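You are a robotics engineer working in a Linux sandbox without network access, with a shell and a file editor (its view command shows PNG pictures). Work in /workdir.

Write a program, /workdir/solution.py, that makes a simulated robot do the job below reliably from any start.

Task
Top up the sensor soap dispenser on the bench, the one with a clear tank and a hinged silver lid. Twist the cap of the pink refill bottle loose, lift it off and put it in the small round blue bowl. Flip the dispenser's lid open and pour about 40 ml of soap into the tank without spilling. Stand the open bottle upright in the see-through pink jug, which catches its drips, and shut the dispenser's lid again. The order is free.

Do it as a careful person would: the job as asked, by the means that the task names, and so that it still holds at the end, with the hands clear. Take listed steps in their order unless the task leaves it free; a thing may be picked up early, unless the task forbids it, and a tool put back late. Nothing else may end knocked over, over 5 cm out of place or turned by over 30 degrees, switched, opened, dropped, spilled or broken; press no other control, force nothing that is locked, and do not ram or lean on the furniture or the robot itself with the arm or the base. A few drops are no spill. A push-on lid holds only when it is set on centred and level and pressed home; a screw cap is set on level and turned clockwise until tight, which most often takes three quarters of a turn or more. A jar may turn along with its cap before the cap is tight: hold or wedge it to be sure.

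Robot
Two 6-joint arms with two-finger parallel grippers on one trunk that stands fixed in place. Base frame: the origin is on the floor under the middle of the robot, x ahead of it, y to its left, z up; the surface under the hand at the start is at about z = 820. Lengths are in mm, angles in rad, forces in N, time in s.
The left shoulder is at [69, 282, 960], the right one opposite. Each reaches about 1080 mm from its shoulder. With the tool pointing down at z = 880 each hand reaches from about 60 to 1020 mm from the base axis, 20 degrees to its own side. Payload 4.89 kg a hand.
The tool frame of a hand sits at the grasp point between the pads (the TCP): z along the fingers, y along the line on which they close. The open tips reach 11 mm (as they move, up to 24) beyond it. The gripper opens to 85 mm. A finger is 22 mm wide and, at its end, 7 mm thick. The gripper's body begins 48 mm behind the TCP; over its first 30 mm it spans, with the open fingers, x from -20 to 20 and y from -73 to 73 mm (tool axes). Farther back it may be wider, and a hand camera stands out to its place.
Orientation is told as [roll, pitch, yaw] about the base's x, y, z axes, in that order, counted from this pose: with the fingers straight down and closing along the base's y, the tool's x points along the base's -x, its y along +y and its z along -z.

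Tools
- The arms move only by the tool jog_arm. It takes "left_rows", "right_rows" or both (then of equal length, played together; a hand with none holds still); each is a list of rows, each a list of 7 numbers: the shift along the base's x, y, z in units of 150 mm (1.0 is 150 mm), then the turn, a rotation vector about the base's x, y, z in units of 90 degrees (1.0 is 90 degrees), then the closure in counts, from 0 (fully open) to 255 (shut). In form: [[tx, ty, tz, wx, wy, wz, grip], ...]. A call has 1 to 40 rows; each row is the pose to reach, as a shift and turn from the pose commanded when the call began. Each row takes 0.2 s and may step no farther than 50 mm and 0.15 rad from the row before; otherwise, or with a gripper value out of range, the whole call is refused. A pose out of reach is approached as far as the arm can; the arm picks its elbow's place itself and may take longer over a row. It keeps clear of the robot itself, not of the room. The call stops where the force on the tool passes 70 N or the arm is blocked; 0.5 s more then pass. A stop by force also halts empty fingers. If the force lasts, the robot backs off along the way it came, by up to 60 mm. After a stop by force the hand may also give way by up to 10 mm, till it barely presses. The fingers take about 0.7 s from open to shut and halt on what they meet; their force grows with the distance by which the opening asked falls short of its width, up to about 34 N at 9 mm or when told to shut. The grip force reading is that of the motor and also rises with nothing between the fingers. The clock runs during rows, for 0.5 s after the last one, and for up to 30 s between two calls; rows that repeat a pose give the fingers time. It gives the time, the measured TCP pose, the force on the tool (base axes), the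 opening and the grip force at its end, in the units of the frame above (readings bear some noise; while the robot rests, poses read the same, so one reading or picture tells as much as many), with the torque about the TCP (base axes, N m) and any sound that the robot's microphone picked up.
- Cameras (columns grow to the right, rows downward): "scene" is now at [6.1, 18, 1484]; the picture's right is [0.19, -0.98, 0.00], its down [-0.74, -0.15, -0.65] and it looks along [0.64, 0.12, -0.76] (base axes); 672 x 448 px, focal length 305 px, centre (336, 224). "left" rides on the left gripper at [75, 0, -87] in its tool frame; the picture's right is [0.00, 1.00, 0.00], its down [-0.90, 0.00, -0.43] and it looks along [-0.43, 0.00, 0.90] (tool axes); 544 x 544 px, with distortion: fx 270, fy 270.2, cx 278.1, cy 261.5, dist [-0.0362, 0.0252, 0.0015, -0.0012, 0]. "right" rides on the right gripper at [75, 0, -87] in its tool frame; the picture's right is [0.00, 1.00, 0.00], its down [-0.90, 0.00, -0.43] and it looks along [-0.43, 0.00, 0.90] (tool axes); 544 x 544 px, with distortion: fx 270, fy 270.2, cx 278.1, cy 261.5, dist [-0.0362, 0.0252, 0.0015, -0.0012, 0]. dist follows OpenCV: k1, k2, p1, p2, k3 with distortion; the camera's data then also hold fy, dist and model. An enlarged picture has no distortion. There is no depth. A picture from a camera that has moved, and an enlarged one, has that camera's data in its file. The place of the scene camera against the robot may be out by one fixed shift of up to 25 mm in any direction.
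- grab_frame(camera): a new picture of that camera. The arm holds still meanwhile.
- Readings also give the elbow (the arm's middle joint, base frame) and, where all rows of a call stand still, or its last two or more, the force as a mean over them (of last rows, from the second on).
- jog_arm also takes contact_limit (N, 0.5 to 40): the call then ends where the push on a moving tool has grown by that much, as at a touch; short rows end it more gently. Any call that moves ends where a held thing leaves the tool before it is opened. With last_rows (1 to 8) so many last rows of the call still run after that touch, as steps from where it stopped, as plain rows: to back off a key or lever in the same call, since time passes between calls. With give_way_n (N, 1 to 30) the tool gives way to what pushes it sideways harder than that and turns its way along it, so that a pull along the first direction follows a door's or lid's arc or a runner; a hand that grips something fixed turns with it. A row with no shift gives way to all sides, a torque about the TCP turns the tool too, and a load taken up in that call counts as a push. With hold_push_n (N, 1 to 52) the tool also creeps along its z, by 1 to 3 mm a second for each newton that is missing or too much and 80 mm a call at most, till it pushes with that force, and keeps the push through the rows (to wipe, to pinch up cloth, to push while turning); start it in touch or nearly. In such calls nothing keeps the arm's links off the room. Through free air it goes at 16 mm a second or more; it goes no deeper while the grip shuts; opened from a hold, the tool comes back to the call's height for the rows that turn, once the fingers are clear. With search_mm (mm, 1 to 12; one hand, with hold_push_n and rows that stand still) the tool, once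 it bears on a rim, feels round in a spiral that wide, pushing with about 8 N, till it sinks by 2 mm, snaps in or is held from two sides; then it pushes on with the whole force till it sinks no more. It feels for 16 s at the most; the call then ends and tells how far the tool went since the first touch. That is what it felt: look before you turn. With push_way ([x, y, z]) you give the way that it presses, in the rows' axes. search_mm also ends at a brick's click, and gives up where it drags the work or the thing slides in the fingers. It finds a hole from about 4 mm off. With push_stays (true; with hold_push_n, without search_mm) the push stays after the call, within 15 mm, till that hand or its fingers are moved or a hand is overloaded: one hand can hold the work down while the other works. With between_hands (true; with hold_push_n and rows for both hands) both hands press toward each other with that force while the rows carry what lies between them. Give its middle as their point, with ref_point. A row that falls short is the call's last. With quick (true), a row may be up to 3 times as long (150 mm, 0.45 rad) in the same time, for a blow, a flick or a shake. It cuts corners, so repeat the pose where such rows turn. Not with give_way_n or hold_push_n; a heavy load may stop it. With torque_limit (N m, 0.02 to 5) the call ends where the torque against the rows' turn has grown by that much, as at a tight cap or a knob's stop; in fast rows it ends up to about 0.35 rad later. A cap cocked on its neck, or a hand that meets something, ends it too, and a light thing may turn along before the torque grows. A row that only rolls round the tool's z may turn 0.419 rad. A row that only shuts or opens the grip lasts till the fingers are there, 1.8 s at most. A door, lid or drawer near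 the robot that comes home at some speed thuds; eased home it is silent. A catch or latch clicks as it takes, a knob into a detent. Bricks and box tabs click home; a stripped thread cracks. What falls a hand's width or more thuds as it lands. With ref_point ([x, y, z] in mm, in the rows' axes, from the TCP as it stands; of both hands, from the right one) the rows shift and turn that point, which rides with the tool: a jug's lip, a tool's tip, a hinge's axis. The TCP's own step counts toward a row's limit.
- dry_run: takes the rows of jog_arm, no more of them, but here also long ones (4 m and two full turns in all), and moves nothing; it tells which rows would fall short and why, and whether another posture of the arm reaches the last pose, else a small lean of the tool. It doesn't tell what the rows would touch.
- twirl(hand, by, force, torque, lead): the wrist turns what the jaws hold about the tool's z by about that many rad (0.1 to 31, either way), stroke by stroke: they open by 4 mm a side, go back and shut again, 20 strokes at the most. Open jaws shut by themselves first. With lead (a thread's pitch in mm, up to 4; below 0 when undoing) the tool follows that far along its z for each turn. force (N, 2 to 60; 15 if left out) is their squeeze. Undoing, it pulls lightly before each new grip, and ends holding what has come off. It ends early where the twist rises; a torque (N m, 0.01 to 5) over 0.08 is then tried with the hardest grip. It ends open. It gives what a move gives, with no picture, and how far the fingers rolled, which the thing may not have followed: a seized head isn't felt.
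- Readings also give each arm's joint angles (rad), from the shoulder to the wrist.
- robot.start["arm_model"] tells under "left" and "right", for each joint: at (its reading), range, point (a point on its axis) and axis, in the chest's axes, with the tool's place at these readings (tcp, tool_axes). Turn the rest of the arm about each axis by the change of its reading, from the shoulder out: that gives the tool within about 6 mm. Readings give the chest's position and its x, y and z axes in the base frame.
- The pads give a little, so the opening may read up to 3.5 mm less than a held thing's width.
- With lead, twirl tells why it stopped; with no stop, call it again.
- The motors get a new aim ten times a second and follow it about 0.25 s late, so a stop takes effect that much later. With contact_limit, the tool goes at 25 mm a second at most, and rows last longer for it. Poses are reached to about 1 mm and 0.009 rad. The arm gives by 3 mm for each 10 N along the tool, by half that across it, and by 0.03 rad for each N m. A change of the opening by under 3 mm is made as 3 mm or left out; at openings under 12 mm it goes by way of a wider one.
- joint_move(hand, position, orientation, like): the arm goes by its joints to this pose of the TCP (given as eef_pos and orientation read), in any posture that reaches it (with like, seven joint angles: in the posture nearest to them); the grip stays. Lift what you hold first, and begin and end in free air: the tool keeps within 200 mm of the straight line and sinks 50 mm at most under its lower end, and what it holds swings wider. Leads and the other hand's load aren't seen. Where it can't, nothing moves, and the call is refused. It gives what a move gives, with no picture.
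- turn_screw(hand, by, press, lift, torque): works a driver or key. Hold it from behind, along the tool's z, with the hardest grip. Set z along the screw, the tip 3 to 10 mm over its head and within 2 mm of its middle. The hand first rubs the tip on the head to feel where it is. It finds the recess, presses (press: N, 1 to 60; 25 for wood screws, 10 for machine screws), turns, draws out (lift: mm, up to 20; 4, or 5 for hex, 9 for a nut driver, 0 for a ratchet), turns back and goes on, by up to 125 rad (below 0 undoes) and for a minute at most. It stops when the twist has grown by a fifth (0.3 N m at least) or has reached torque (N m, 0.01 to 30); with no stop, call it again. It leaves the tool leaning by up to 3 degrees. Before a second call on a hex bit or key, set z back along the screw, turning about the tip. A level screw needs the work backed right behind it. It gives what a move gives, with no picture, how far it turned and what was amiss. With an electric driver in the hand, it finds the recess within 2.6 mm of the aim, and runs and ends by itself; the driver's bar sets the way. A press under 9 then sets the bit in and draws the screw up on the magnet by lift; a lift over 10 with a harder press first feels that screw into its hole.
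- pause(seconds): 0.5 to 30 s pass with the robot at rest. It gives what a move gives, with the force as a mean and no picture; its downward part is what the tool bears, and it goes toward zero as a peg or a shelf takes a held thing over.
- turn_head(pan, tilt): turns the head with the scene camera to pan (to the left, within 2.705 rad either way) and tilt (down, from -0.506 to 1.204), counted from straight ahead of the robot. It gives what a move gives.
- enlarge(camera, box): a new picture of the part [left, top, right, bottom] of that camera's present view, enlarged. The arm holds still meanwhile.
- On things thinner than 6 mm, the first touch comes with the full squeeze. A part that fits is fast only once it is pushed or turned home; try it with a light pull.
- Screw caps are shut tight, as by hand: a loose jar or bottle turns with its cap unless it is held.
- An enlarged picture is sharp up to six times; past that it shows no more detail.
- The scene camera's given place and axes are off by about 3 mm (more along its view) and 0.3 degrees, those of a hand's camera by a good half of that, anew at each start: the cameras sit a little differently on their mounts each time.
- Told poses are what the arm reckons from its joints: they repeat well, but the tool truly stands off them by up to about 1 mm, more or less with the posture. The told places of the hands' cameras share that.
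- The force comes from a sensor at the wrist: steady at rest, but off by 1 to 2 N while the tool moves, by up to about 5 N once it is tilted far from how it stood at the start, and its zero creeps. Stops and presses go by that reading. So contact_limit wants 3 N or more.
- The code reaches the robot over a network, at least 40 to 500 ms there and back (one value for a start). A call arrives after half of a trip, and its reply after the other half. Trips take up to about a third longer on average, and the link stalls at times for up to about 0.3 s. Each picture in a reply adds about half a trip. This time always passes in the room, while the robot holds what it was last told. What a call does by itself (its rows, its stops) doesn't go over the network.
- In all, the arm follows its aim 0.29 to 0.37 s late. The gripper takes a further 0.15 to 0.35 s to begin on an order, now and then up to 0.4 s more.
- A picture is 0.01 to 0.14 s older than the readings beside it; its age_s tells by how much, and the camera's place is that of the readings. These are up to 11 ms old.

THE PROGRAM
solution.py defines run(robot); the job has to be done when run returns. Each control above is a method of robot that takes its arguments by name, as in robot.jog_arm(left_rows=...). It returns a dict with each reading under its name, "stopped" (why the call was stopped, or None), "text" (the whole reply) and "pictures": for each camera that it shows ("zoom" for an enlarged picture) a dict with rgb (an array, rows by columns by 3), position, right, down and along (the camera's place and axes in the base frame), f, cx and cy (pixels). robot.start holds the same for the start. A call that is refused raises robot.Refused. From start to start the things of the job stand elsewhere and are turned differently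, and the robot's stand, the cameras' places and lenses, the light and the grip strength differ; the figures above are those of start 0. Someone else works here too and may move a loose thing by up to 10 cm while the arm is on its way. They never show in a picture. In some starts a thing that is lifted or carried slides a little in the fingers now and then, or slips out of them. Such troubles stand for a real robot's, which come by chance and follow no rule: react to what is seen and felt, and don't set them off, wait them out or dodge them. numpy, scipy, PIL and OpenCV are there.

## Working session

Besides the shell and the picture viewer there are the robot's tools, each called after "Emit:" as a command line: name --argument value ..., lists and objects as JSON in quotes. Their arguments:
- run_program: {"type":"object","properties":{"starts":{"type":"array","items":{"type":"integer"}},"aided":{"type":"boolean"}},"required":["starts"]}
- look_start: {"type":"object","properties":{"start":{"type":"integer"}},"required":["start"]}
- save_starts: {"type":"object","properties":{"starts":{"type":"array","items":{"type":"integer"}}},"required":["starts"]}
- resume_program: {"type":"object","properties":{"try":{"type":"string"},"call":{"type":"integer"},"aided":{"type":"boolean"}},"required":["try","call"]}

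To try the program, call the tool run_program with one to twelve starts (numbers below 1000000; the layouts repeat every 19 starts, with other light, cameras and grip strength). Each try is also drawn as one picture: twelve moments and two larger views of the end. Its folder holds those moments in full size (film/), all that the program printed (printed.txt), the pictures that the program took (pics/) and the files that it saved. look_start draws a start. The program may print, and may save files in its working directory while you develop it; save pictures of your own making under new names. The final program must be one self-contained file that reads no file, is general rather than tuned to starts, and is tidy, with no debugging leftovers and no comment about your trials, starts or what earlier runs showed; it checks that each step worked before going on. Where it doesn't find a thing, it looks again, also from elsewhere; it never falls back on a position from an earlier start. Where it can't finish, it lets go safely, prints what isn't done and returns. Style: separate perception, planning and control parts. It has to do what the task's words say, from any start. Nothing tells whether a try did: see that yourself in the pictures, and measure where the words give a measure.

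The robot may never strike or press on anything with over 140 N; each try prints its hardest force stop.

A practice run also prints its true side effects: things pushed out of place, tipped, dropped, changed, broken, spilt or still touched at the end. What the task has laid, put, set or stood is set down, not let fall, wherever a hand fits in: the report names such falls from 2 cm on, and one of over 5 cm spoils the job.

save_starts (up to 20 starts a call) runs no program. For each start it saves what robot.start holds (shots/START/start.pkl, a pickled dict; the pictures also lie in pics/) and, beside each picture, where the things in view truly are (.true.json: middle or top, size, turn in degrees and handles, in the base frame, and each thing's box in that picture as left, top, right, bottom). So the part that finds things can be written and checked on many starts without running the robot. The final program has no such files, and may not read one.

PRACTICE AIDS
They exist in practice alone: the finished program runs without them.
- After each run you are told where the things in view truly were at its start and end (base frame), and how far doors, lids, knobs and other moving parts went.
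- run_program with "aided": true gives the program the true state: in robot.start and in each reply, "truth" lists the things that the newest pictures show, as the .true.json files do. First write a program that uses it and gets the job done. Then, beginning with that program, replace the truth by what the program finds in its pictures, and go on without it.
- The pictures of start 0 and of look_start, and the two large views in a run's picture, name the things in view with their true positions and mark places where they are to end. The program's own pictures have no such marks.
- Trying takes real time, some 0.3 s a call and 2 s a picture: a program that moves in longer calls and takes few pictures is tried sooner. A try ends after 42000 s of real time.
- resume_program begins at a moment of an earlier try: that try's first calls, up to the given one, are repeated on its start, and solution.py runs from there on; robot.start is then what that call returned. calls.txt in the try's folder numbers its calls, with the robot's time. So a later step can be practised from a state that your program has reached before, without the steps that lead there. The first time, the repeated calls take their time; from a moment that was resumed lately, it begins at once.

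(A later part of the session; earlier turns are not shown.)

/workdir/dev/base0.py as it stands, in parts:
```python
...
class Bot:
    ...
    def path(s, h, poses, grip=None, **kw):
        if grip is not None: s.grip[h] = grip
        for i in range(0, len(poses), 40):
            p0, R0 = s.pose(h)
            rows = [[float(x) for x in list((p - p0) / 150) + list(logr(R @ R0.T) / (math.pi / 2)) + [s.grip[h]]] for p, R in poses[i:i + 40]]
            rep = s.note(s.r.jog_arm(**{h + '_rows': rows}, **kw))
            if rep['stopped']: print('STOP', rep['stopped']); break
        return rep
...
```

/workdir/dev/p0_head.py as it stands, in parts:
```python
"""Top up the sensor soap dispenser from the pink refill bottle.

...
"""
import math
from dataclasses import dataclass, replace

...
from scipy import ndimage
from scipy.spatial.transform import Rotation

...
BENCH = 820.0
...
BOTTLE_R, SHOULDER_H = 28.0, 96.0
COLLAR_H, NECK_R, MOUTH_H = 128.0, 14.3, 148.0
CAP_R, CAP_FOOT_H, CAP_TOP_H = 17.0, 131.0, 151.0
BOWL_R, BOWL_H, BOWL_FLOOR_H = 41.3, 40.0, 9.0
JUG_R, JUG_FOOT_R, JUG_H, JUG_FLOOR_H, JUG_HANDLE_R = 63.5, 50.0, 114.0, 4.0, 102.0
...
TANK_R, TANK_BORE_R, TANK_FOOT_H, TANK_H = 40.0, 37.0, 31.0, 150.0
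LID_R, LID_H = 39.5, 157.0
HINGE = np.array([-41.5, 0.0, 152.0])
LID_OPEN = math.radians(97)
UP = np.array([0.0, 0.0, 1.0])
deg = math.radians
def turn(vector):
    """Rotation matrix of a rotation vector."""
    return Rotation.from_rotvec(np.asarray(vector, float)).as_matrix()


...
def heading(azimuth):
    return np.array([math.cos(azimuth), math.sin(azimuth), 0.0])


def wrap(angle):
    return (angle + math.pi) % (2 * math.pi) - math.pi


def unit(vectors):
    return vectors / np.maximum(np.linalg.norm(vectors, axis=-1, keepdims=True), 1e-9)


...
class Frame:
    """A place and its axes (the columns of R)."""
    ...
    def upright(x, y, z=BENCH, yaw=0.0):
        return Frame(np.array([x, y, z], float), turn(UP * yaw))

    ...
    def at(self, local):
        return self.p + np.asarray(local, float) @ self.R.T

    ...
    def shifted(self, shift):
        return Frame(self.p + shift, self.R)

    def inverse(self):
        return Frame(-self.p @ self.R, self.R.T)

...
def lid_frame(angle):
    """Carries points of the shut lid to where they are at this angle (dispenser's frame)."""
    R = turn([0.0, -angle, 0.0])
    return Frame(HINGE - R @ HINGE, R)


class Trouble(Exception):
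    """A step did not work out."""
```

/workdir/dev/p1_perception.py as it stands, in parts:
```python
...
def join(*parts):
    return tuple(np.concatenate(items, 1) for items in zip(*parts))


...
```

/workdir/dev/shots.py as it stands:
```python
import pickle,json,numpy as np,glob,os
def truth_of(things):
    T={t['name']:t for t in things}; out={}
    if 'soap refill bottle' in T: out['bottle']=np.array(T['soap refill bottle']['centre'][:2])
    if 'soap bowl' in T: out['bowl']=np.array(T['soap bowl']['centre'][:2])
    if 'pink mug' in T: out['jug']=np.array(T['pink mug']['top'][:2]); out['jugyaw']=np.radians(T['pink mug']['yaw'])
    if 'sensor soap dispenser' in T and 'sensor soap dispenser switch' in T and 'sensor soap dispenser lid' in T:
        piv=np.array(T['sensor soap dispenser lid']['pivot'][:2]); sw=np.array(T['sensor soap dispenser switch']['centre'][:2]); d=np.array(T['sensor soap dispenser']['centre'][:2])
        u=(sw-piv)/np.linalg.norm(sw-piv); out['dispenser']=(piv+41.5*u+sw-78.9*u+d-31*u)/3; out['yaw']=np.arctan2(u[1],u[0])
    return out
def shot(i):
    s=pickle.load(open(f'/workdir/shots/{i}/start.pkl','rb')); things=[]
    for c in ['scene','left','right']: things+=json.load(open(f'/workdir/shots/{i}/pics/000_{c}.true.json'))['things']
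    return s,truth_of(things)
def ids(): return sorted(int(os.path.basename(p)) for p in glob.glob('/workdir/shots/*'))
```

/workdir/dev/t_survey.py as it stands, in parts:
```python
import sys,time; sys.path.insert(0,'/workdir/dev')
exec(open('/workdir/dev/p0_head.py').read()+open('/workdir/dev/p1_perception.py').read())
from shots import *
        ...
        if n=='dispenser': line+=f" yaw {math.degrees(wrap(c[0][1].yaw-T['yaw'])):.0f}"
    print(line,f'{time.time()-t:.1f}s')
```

View /workdir/v/a.png

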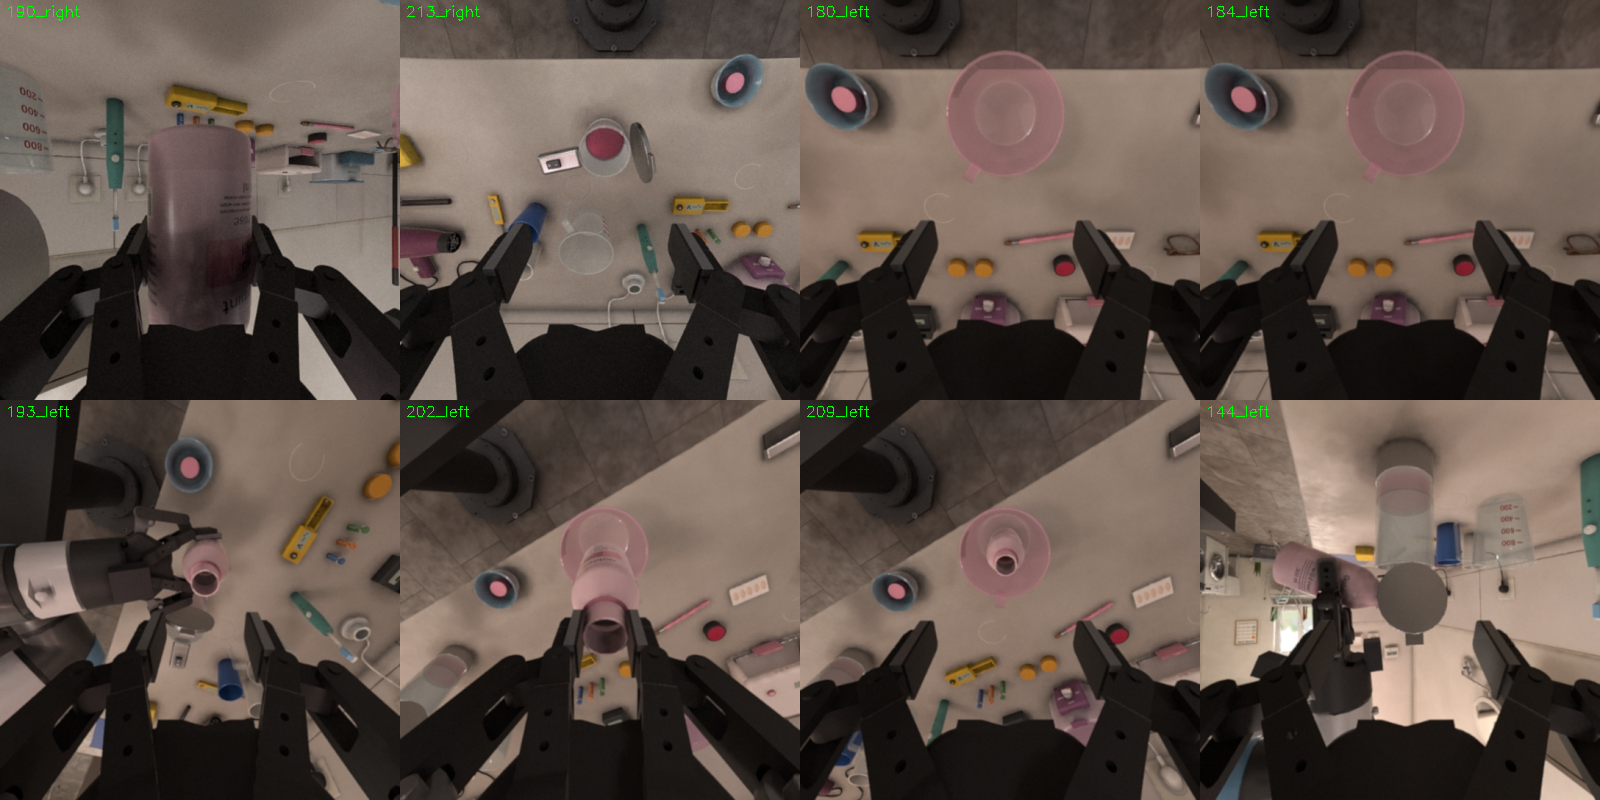

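```bash
cd /workdir; cat > dev/p2_planning.py <<'E'


# ======================================================================
# PLANNING
# ======================================================================

SIDE = {"left": 1, "right": -1}
POINTING_DOWN = np.diag([-1.0, 1.0, -1.0])
CAMERA = np.array([75.0, 0.0, -87.0])
FULL_OPENING, FINGERTIP = 85.2, 23.7
ROOMY = 30.0            # a gap that leaves nothing to wish for
HOVER = 90.0            # how far short of its goal a hand stops to look
NO_BALLS = np.zeros((0, 4))


def tool_axes(azimuth, lean=0.0):
    """Fingers down and leaning toward the azimuth, with the camera on the side they lean from."""
    return turn(UP * azimuth) @ turn([0.0, -lean, 0.0]) @ POINTING_DOWN


def backed_off(tool, distance):
    return tool.shifted(-distance * tool.R[:, 2])


def raised(tool, height):
    return tool.shifted(UP * height)


def hand_balls(opening):
    """The hand as balls (x, y, z, radius) in its tool frame."""
    half = opening / 2
    finger = ((half + 2, 11, 11), (half + 6, -8, 13), (0.7 * half + 22, -33, 18), (48, -63, 25))
    return np.array([(0, side * y, z, r) for side in (-1, 1) for y, z, r in finger]
                    + [(0, 0, -75, 32), (78, 0, -92, 28), (-40, 0, -92, 22)] + [(0, 0, z, 46) for z in (-110, -150, -195)])


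def carried(balls, frame):
    return np.column_stack([frame.at(balls[:, :3]), balls[:, 3]])


BOTTLE_BALLS = np.array([(0, 0, h, BOTTLE_R) for h in (28, 45, 62, 79, SHOULDER_H)] + [(0, 0, 126, 17), (0, 0, 138, 15)]
                        + [(*(20 * heading(a))[:2], 8, 9) for a in np.arange(6) * math.pi / 3])


def arm_bearing(hand, points):
    """Azimuth of the arm's plane when its wrist is at these points."""
    offset = points - [60.0, 420.0 * SIDE[hand], 960.0]
    span = np.hypot(offset[..., 0], offset[..., 1])
    return np.arctan2(offset[..., 1], offset[..., 0]) + SIDE[hand] * np.arcsin(134 / np.maximum(span, 134.0)), span


def swept(hand, tools, shape):
    """The balls that arm and hand fill at these poses, and the least slack (rad) left to a joint."""
    side, base = SIDE[hand], np.array([60.0, 420.0 * SIDE[hand], 960.0])
    places, axes = np.array([t.p for t in tools]), np.array([t.R for t in tools])
    fingers = axes[:, :, 2]
    wrist = places - 242 * fingers
    bearing, span = arm_bearing(hand, wrist)
    ahead = np.stack([np.cos(bearing), np.sin(bearing), 0 * bearing], 1)
    across = np.cross(UP, ahead)
    link = unit(np.cross(fingers, across))
    bend = wrist - 100 * link
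    out, up = ((bend - base) * ahead).sum(1), bend[:, 2] - base[2]
    cosine = (out ** 2 + up ** 2 - 425 ** 2 - 392 ** 2) / (2 * 425 * 392)
    elbow_angle = np.arccos(np.clip(cosine, -1, 1))
    shoulder_angle = np.arctan2(out, up) - np.arctan2(392 * np.sin(elbow_angle), 425 + 392 * np.cos(elbow_angle))
    wrist_angle = shoulder_angle + elbow_angle + np.arctan2(link[:, 2], (link * ahead).sum(1))
    roll = np.arctan2((np.cross(axes[:, :, 0], link) * fingers).sum(1), -(link * axes[:, :, 0]).sum(1))
    slack = min(np.min(s) for s in (elbow_angle - 0.2 - np.maximum(cosine - 1, 0), 2.8 - elbow_angle, shoulder_angle + 1.6,
                                    2.9 - np.abs(wrap(wrist_angle - 1.8)), 3.0 - np.abs(roll), (span - 150) / 200,
                                    np.arccos(np.abs((fingers * across).sum(1))) - 0.2))
    elbow = base + 425 * (np.sin(shoulder_angle)[:, None] * ahead + np.cos(shoulder_angle)[:, None] * UP)
    forearm_end = bend + 127 * side * across
    centres = [wrist, bend, (bend + forearm_end) / 2] + [forearm_end + k / 5 * (elbow - forearm_end) for k in range(6)]
    arm = np.column_stack([np.concatenate(centres), np.full(len(centres) * len(tools), 60.0)])
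    held = places[:, None] + shape[:, :3] @ axes.transpose(0, 2, 1)
    return np.vstack([arm, np.column_stack([held.reshape(-1, 3), np.tile(shape[:, 3], len(tools))])]), float(slack)


def gap_between(first, second):
    if not len(first) or not len(second):
        return math.inf
    return float((cdist(first[:, :3], second[:, :3]) - first[:, 3:] - second[:, 3]).min())


@dataclass(frozen=True)
class Room:
    """What stands on the bench (name: frame), the lid's angle, and the balls of the other arm."""
    things: dict
    lid: float = 0.0
    other_arm: np.ndarray = NO_BALLS

    def without(self, name):
        return replace(self, things={key: frame for key, frame in self.things.items() if key != name})

    def _cylinders(self):
        """(frame, radius, height) of everything solid."""
        yield Frame.upright(0, 0, 0), 130.0, 1600.0
        for name, frame in self.things.items():
            if name == "dispenser":
                lid = frame * lid_frame(self.lid)
                yield frame, TANK_R, TANK_H
                yield lid * Frame.upright(0, 0, TANK_H), LID_R, LID_H - TANK_H
                yield lid * Frame.upright(42, 0, TANK_H), 12.0, LID_H - TANK_H
                for along, top in ((55, TANK_H), (72, 160.0), (86, 160.0)):
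                    yield frame * Frame.upright(along, 0, 0), 17.0, top
            elif name == "bottle":
                yield frame, BOTTLE_R, 120.0
                yield frame, CAP_R, CAP_TOP_H
            elif name == "jug":
                yield frame, JUG_HANDLE_R, JUG_H
            elif name == "bowl":
                yield frame, BOWL_R, BOWL_H

    def gap(self, balls):
        """The least gap between the balls and the room. Clutter is taken to lie all over the
        bench, and to stand ever taller behind the things of the job."""
        centres, radii = balls[:, :3], balls[:, 3]
        back = max([640.0] + [frame.p[0] + 45 for frame in self.things.values()])
        sides = [(edge - centres[:, 0], centres[:, 2] - BENCH - top) for edge, top in ((300, 20), (back, 125), (back + 65, 230))]
        for frame, radius, height in self._cylinders():
            local = frame.local(centres)
            sides.append((np.hypot(local[:, 0], local[:, 1]) - radius, np.abs(local[:, 2] - height / 2) - height / 2))
        gaps = [np.hypot(np.maximum(a, 0), np.maximum(b, 0)) + np.minimum(np.maximum(a, b), 0) - radii for a, b in sides]
        return min(float(np.min(gaps)), gap_between(balls, self.other_arm))

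    def leeway(self, hand, tools, shape):
        """How well a hand fits at these poses: its least gap, or 100 mm for each rad of slack."""
        balls, slack = swept(hand, tools, shape)
        return min(self.gap(balls), 100 * slack, ROOMY)


def best_of(options, what):
    """Of (leeway, cost, plan) options, the plan that gives most leeway for its cost."""
    options = [option for option in options if option[0] > 0]
    if not options:
        raise Trouble(f"there is no room to {what}")
    return max(options, key=lambda option: option[0] - option[1])[2]


def between(hand, start, goal, step, turn_step, eased=False):
    """Poses along a straight move, the goal included. The hand yaws the way that its wrist allows."""
    ends = []
    for tool in (start, goal):
        rotation = Rotation.from_matrix(tool.R @ POINTING_DOWN)
        bearing = arm_bearing(hand, tool.p)[0]
        yaw = bearing + wrap(2 * math.atan2(*rotation.as_quat()[2:]) - bearing)
        ends.append(np.array([*tool.p, yaw, *(Rotation.from_rotvec(-yaw * UP) * rotation).as_rotvec()]))
    change = ends[1] - ends[0]
    count = max(np.linalg.norm(change[:3]) / step, np.linalg.norm(change[3:]) / turn_step, 1.0)
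    shares = np.linspace(0, 1, math.ceil(count * (1.5 if eased else 1)) + 1)[1:]
    values = ends[0] + np.outer(shares ** 2 * (3 - 2 * shares) if eased else shares, change)
    axes = (Rotation.from_rotvec(np.outer(values[:, 3], UP)) * Rotation.from_rotvec(values[:, 4:])).as_matrix()
    return [Frame(p, R @ POINTING_DOWN) for p, R in zip(values[:, :3], axes)]


def plan_route(room, hand, start, goal, shape):
    """Waypoints to the goal: straight, or up, across and down, if need be by a detour."""
    def lifted(tool, level):
        return raised(tool, max(0.0, level - tool.p[2]))

    halfway = between(hand, start, goal, 10, 0.05)
    halfway = halfway[len(halfway) // 2]
    wanted = min(room.leeway(hand, [tool], shape) for tool in (start, goal)) - 2
    routes = [[goal]]
    levels = np.arange(min(start.p[2], goal.p[2]) + 40, 1340, 40)
    routes += [[lifted(start, level), lifted(goal, level), goal] for level in levels]
    for detour in ([-90, 0, 0], [0, 120 * SIDE[hand], 0], [90, 0, 0], [-120, 200 * SIDE[hand], 0]):
        routes += [[raised(start, rise), lifted(halfway, level).shifted(detour), raised(goal, rise), goal]
                   for level in levels[::2] for rise in (0, 50, 120)]
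    options = []
    for route in routes:
        poses = [tool for a, b in zip([start] + route, route) for tool in between(hand, a, b, 15, 0.1)]
        leeway = room.leeway(hand, poses, shape)
        if leeway >= wanted:
            return route
        options.append((leeway, 0.02 * len(poses), route))
    return best_of(options, f"move the {hand} hand")


def parked(hand, shift=(0.0, 0.0, 0.0)):
    return Frame(np.array([410.0, 330.0 * SIDE[hand], 1260.0]) + shift, tool_axes(0.0))


def top_grip(place, azimuth, lean=0.0):
    """The tool's pose that has the ends of the pads on a place."""
    return backed_off(Frame(place, tool_axes(azimuth, lean)), 12.0)


def plan_from_above(room, hand, place, shape, leans=(0.0,), rise=HOVER):
    """The top grip at a place that leaves most room, also on the way down to it."""
    bearing = arm_bearing(hand, place)[0] - 0.2 * SIDE[hand]
    options = []
    for lean in leans:
        for swing in np.radians(np.arange(-135, 136, 15)):
            tool = top_grip(place, bearing + swing, lean)
            leeway = room.leeway(hand, [raised(tool, h) for h in np.linspace(0, rise, 4)], shape)
            options.append((leeway, 3 * abs(swing) + 25 * lean, tool))
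    return best_of(options, "reach down")


# --- the lid

TAB_OPENING, TAB_PINCH, TAB_WIDTH = 33.0, 13.0, 19.0
LID_REGRIP, LID_WIDE = deg(33), deg(98)


def tab_path(dispenser, azimuth, start, end):
    """The poses that swing the lid by its tab. A lid that is ajar is pinched nearly edge on."""
    if start < LID_REGRIP - deg(10):
        pinch = Frame(np.array([54.5, 0.0, TANK_H + 2 + FINGERTIP]), tool_axes(azimuth))
    else:
        slant = turn([0.0, LID_WIDE - LID_REGRIP, 0.0])
        pinch = Frame(HINGE + [88.0, 0.0, 3.3] + slant @ [3.0, 0.0, 20.0], slant @ tool_axes(azimuth))
    return [dispenser * lid_frame(angle) * pinch for angle in np.linspace(start, end, 2 + int(abs(end - start) / deg(2.5)))]


def shutting_path(dispenser, azimuth, start, end):
    """The poses in which the shut fingers' front corner pushes the lid down from behind."""
    return [dispenser * Frame(lid_frame(angle).at([24.5, 0.0, LID_H]) + [-11.0, 0.0, FINGERTIP], tool_axes(azimuth))
            for angle in np.linspace(start, end, 2 + int(abs(end - start) / deg(3)))]


def plan_lid_side(room, paths):
    """Which way round the right hand works the lid (its azimuth in the dispenser's frame)."""
    dispenser, options = room.things["dispenser"], []
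    for azimuth in (0.0, math.pi):
        tools = paths(dispenser, azimuth)
        leeway = room.without("dispenser").leeway("right", tools + [raised(tools[0], HOVER)], hand_balls(TAB_OPENING))
        options.append((leeway, 2 * abs(wrap(dispenser.yaw + azimuth - 0.4)), azimuth))
    return best_of(options, "work the lid")


# --- the bottle from hand to hand

CAP_GRIP_H, TOP_OPENING = 143.5, 58.0
BODY_GRIP = Frame(UP * 62.0, tool_axes(0.0, deg(65)))      # the right tool in the bottle's frame
BODY_APPROACH = 110.0
TOP_AZIMUTH = deg(-90)                                     # of the left hand, in the bottle's frame
WAITING = Frame.upright(520, -400, 1105, deg(30))          # the bottle, out of the left hand's way


def plan_handover(room, left_grip):
    """Where the bottle is, upright in the air, when both hands are on it (left_grip: in its frame)."""
    options = []
    left_shape = np.vstack([hand_balls(TOP_OPENING), carried(BOTTLE_BALLS, left_grip.inverse())])
    for x, y, z, azimuth in itertools.product((460, 510, 560), range(-100, 201, 50), (885, 950, 1020, 1095), (25, 50)):
        bottle = Frame.upright(x, y, z, deg(azimuth))
        right = [backed_off(bottle * BODY_GRIP, back) for back in (0, BODY_APPROACH / 2, BODY_APPROACH)]
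        leeway = min(room.leeway("right", right, hand_balls(FULL_OPENING)),
                     room.leeway("left", [bottle * left_grip, raised(bottle * left_grip, HOVER)], left_shape))
        options.append((leeway, 0.04 * (z - 885) + 0.02 * math.hypot(x - 500, y - 60) + 0.02 * azimuth, bottle))
    return best_of(options, "pass the bottle from hand to hand")


# --- pouring

LIP = np.array([13.0, 0.0, MOUTH_H])
CARRY_TILT, STEEPEST_TILT = deg(35), deg(115)
POUR_GAP = 9.0


def tilted_bottle(tank, azimuth, tilt, lip_height):
    """The bottle's frame when it tilts toward the azimuth with its lip over the tank."""
    R = turn(UP * azimuth) @ turn([0.0, tilt, 0.0])
    return Frame(tank - 5 * heading(azimuth) + UP * lip_height - R @ LIP, R)


@dataclass(frozen=True)
class Pour:
    """A way to pour: the azimuth that the bottle tilts to, and the lip's height for each tilt."""
    tank: np.ndarray
    azimuth: float
    tilts: np.ndarray
    heights: np.ndarray

    def bottle(self, tilt, height_for=None):
        height = np.interp(tilt if height_for is None else height_for, self.tilts, self.heights)
        return tilted_bottle(self.tank, self.azimuth, tilt, height)


def plan_pour(room, held):
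    """The pour that keeps the lip lowest and clear of lid and spout (held: the bottle in the tool)."""
    dispenser, grip = room.things["dispenser"], held.inverse()
    alone = Room({"dispenser": dispenser}, room.lid)
    shape = np.vstack([hand_balls(2 * BOTTLE_R), carried(BOTTLE_BALLS, held)])
    tilts = np.linspace(CARRY_TILT, STEEPEST_TILT, 9)
    options = []
    for azimuth in np.radians(np.arange(-40, 131, 10)):
        heights = np.full(len(tilts), TANK_H + 25.0)
        for k, tilt in enumerate(tilts):
            while alone.gap(carried(shape, tilted_bottle(dispenser.p, azimuth, tilt, heights[k]) * grip)) < POUR_GAP:
                heights[k] += 2.0
        pour = Pour(dispenser.p, azimuth, tilts, np.maximum.accumulate(heights[::-1])[::-1])
        tools = [pour.bottle(tilt) * grip for tilt in tilts]
        leeway = room.without("dispenser").leeway("right", tools + [raised(tools[0], HOVER)], shape)
        off_square = abs(math.cos(azimuth - dispenser.yaw))
        options.append((leeway, 0.3 * (pour.heights[3:].mean() - TANK_H) + 6 * off_square + 3 * abs(azimuth - 0.6), pour))
    return best_of(options, "pour")


def plan_gauge_view(room):
    """The left hand's pose from which its camera has a clear, slanting view of the tank's wall."""
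    target = room.things["dispenser"].at(UP * 75)
    options = []
    for azimuth, lean, distance in itertools.product(np.radians(np.arange(-140, 21, 10)), np.radians([60, 52]), (290, 330)):
        axes = tool_axes(azimuth, lean)
        eye = target - distance * axes @ unit(np.array([-0.1, 0.0, 1.0]))
        tool = Frame(eye - axes @ CAMERA, axes)
        sight = np.column_stack([np.linspace(target, eye, 12)[2:], np.full(10, 25.0)])
        leeway = min(room.leeway("left", [tool], hand_balls(FULL_OPENING)), room.without("dispenser").gap(sight))
        options.append((leeway, 4 * abs(azimuth - deg(-65)) + 20 * (deg(60) - lean) + 0.05 * (distance - 290), tool))
    return best_of(options, "watch the tank")
E
python3 - <<'E'
import re
p='/workdir/dev/p0_head.py'; s=open(p).read()
s=s.replace("import math\n","import itertools\nimport math\n").replace("from scipy.spatial.transform","from scipy.spatial.distance import cdist\nfrom scipy.spatial.transform")
open(p,'w').write(s)
E
python3 --version
cat > dev/lib.py <<'E'
import sys,time; sys.path.insert(0,'/workdir/dev')
exec(''.join(open(f'/workdir/dev/{n}.py').read() for n in ('p0_head','p1_perception','p2_planning')))
E
cat > dev/t_plan.py <<'E'
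from lib import *
from shots import *
d=lambda a: int(round(math.degrees(a)))
import lib
last=[]
orig=lib.best_of
def spy(options,what):
    r=orig(options,what); last.append([o[0] for o in options if o[2] is r or (isinstance(r,float) and o[2]==r)][0]); return r
lib.best_of=spy
for i in ([int(a) for a in sys.argv[1:]] or range(19)):
    s,T=shot(i); t=time.time()
    th={n:Frame.upright(*T[n]) for n in ('bottle','bowl','jug') if n in T}; th['dispenser']=Frame.upright(*T['dispenser'],BENCH,T['yaw'])
    room=Room(th); out=f'{i:2d} '
    try:
        a=plan_lid_side(room,lambda D,az: tab_path(D,az,0,LID_REGRIP)+tab_path(D,az,LID_REGRIP,LID_WIDE)); out+=f'lid {d(a)}({last[-1]:.0f}) '
        room=replace(room,lid=LID_OPEN)
        g=plan_from_above(room.without('bottle'),'left',th['bottle'].at(UP*CAP_GRIP_H),hand_balls(TOP_OPENING),(0,deg(15),deg(30),deg(40))); lean=math.acos(-g.R[2,2]); out+=f'fetch yaw {d(wrap(g.yaw+math.pi))} lean {d(lean)}({last[-1]:.0f}) '
        room=room.without('bottle'); lg=top_grip(UP*CAP_GRIP_H,TOP_AZIMUTH,lean)
        H=plan_handover(room,lg); out+=f'H {H.p.astype(int)} {d(H.yaw)}({last[-1]:.0f}) '
        ls=np.vstack([hand_balls(34), carried(BOTTLE_BALLS, lg.inverse())])
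        r=plan_route(room,'left',raised(g,45),H*lg,ls); out+=f'r{len(r)}:{max(x.p[2] for x in r):.0f} '
        P=plan_pour(room,BODY_GRIP.inverse()); out+=f'pour {d(P.azimuth)} rel {d(wrap(P.azimuth-T["yaw"]))} {P.heights[[0,2,3,4,5,6]].astype(int)}({last[-1]:.0f}) '
        rs=np.vstack([hand_balls(56), carried(BOTTLE_BALLS, BODY_GRIP.inverse())])
        tools=[P.bottle(x)*BODY_GRIP for x in P.tilts]; tools+=[raised(tools[0],HOVER),WAITING*BODY_GRIP]
        V=plan_gauge_view(replace(room,other_arm=swept('right',tools,rs)[0])); out+=f'view {d(math.atan2(V.R[1,2],V.R[0,2]))}({last[-1]:.0f}) '
        r=plan_route(replace(room,other_arm=swept('left',[V],hand_balls(85))[0]),'right',WAITING*BODY_GRIP,raised(tools[0],HOVER),rs); out+=f'r{len(r)} '
        a=plan_lid_side(room,lambda D,az: shutting_path(D,az,deg(118),0)); out+=f'shut {d(a)}({last[-1]:.0f}) '
    except Trouble as e: out+='FAIL '+str(e)
    print(out,f'{time.time()-t:.1f}s')
E
cd dev; python3 t_plan.py
```

```text
Python 3.13.15Traceback (most recent call last):
  File "/workdir/dev/t_plan.py", line 1, in <module>
    from lib import *
  File "/workdir/dev/lib.py", line 2, in <module>
    exec(''.join(open(f'/workdir/dev/{n}.py').read() for n in ('p0_head','p1_perception','p2_planning')))
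    ~~~~^^^^^^^^^^^^^^^^^^^^^^^^^^^^^^^^^^^^^^^^^^^^^^^^^^^^^^^^^^^^^^^^^^^^^^^^^^^^^^^^^^^^^^^^^^^^^^^^^
  File "<string>", line 507, in <module>
    return _process_class(cls, init, repr, eq, order, unsafe_hash,
                          frozen, match_args, kw_only, slots,
                          weakref_slot)
    cls_fields.append(_get_field(cls, name, type, kw_only))
                      ~~~~~~~~~~^^^^^^^^^^^^^^^^^^^^^^^^^^
    raise ValueError(f'mutable default {type(f.default)} for field '
                     f'{f.name} is not allowed: use default_factory')
ValueError: mutable default <class 'numpy.ndarray'> for field other_arm is not allowed: use default_factory
```

```bash
cd /workdir/dev; sed -i 's/    other_arm: np.ndarray = NO_BALLS/    other_arm: object = ()/; /^NO_BALLS/d' p2_planning.py; python3 t_plan.py
```

```text
 0 lid 180(30) fetch yaw -1 lean 0(22) H [460 150 950] 50(30) r1:1106 pour 20 rel 99 [241 203 193 183 175 175](30) view -70(30) r1 shut 180(30)  0.8s
 1 lid 180(30) fetch yaw -8 lean 0(18) H [510  50 885] 25(30) r1:1040 pour 20 rel 101 [241 203 193 183 175 175](30) view -70(30) r1 shut 180(30)  0.8s
 2 lid 180(30) fetch yaw -89 lean 15(29) H [460 100 885] 50(30) r4:1140 pour 10 rel 101 [241 203 193 183 175 175](30) view -70(30) r1 shut 180(30)  0.7s
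 3 lid 180(30) fetch yaw -37 lean 0(30) H [510  50 885] 25(30) r1:1040 pour 0 rel 99 [241 203 193 183 175 175](30) view -70(30) r1 shut 180(30)  0.7s
 4 lid 0(30) fetch yaw -51 lean 0(30) H [510   0 885] 25(30) r1:1040 pour 10 rel -96 [241 203 193 183 177 177](30) view -70(30) r1 shut 0(30)  1.1s
 5 lid 180(30) fetch yaw -42 lean 0(30) H [ 510   50 1020] 25(30) r1:1176 pour 110 rel -100 [241 203 193 183 175 175](30) view -70(30) r1 shut 180(30)  0.6s
 6 lid 180(30) fetch yaw -55 lean 0(30) H [510  50 885] 25(30) r1:1040 pour 60 rel -101 [241 203 193 183 175 175](30) view -70(30) r1 shut 180(30)  0.8s
 7 lid 0(30) fetch yaw -55 lean 0(30) H [510  50 885] 25(30) r1:1040 pour -40 rel -144 [269 229 213 195 179 175](30) view -100(30) r1 shut 0(30)  1.2s
 8 lid 0(30) fetch yaw -26 lean 15(8) H [460 100 885] 50(30) r1:1040 pour -40 rel -98 [241 203 193 183 175 175](30) view -110(30) r3 shut 0(30)  1.4s
 9 lid 180(17) fetch yaw -37 lean 0(30) H [510  50 885] 25(30) r1:1040 pour 70 rel -121 [241 203 193 183 175 175](30) view -60(30) r1 shut 180(1)  0.7s
10 lid 180(30) fetch yaw -38 lean 0(30) H [510  50 885] 25(30) r1:1040 pour 20 rel 99 [241 203 193 183 175 175](30) view -70(30) r1 shut 180(30)  0.8s
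11 lid 180(30) fetch yaw -6 lean 0(15) H [510  50 885] 25(30) r1:1040 pour 90 rel -101 [241 203 193 183 175 175](30) view -70(30) r1 shut 180(26)  0.7s
12 lid 180(30) fetch yaw -34 lean 0(30) H [510   0 885] 25(30) r1:1040 pour 50 rel -103 [241 203 193 183 175 175](30) view -70(30) r1 shut 180(30)  0.9s
13 lid 0(30) fetch yaw -27 lean 0(3) H [560   0 885] 25(30) r1:1040 pour -20 rel -95 [241 203 193 183 179 179](30) view -90(30) r3 shut 0(30)  1.3s
14 lid 0(30) fetch yaw -35 lean 0(30) H [ 510   50 1020] 25(30) r1:1176 pour 50 rel 97 [241 203 193 183 177 177](30) view -70(30) r1 shut 0(30)  0.9s
15 lid 0(30) fetch yaw -42 lean 0(30) H [ 560  100 1020] 25(30) r1:1176 pour 80 rel 96 [241 203 193 183 177 177](30) view -70(30) r1 shut 0(30)  1.1s
16 lid 0(30) fetch yaw -8 lean 0(13) H [510   0 885] 25(30) r1:1040 pour 110 rel 97 [241 203 193 183 177 177](30) view -80(30) r3 shut 0(30)  1.2s
17 lid 180(30) fetch yaw -52 lean 0(30) H [560 150 885] 25(30) r1:1040 pour -10 rel 92 [241 203 193 183 181 181](30) view -80(30) r1 shut 180(30)  0.7s
18 lid 180(30) fetch yaw -20 lean 0(13) H [510  50 885] 25(30) r1:1040 pour 80 rel -104 [241 203 193 183 175 175](30) view -70(30) r1 shut 180(30)  0.7s
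```

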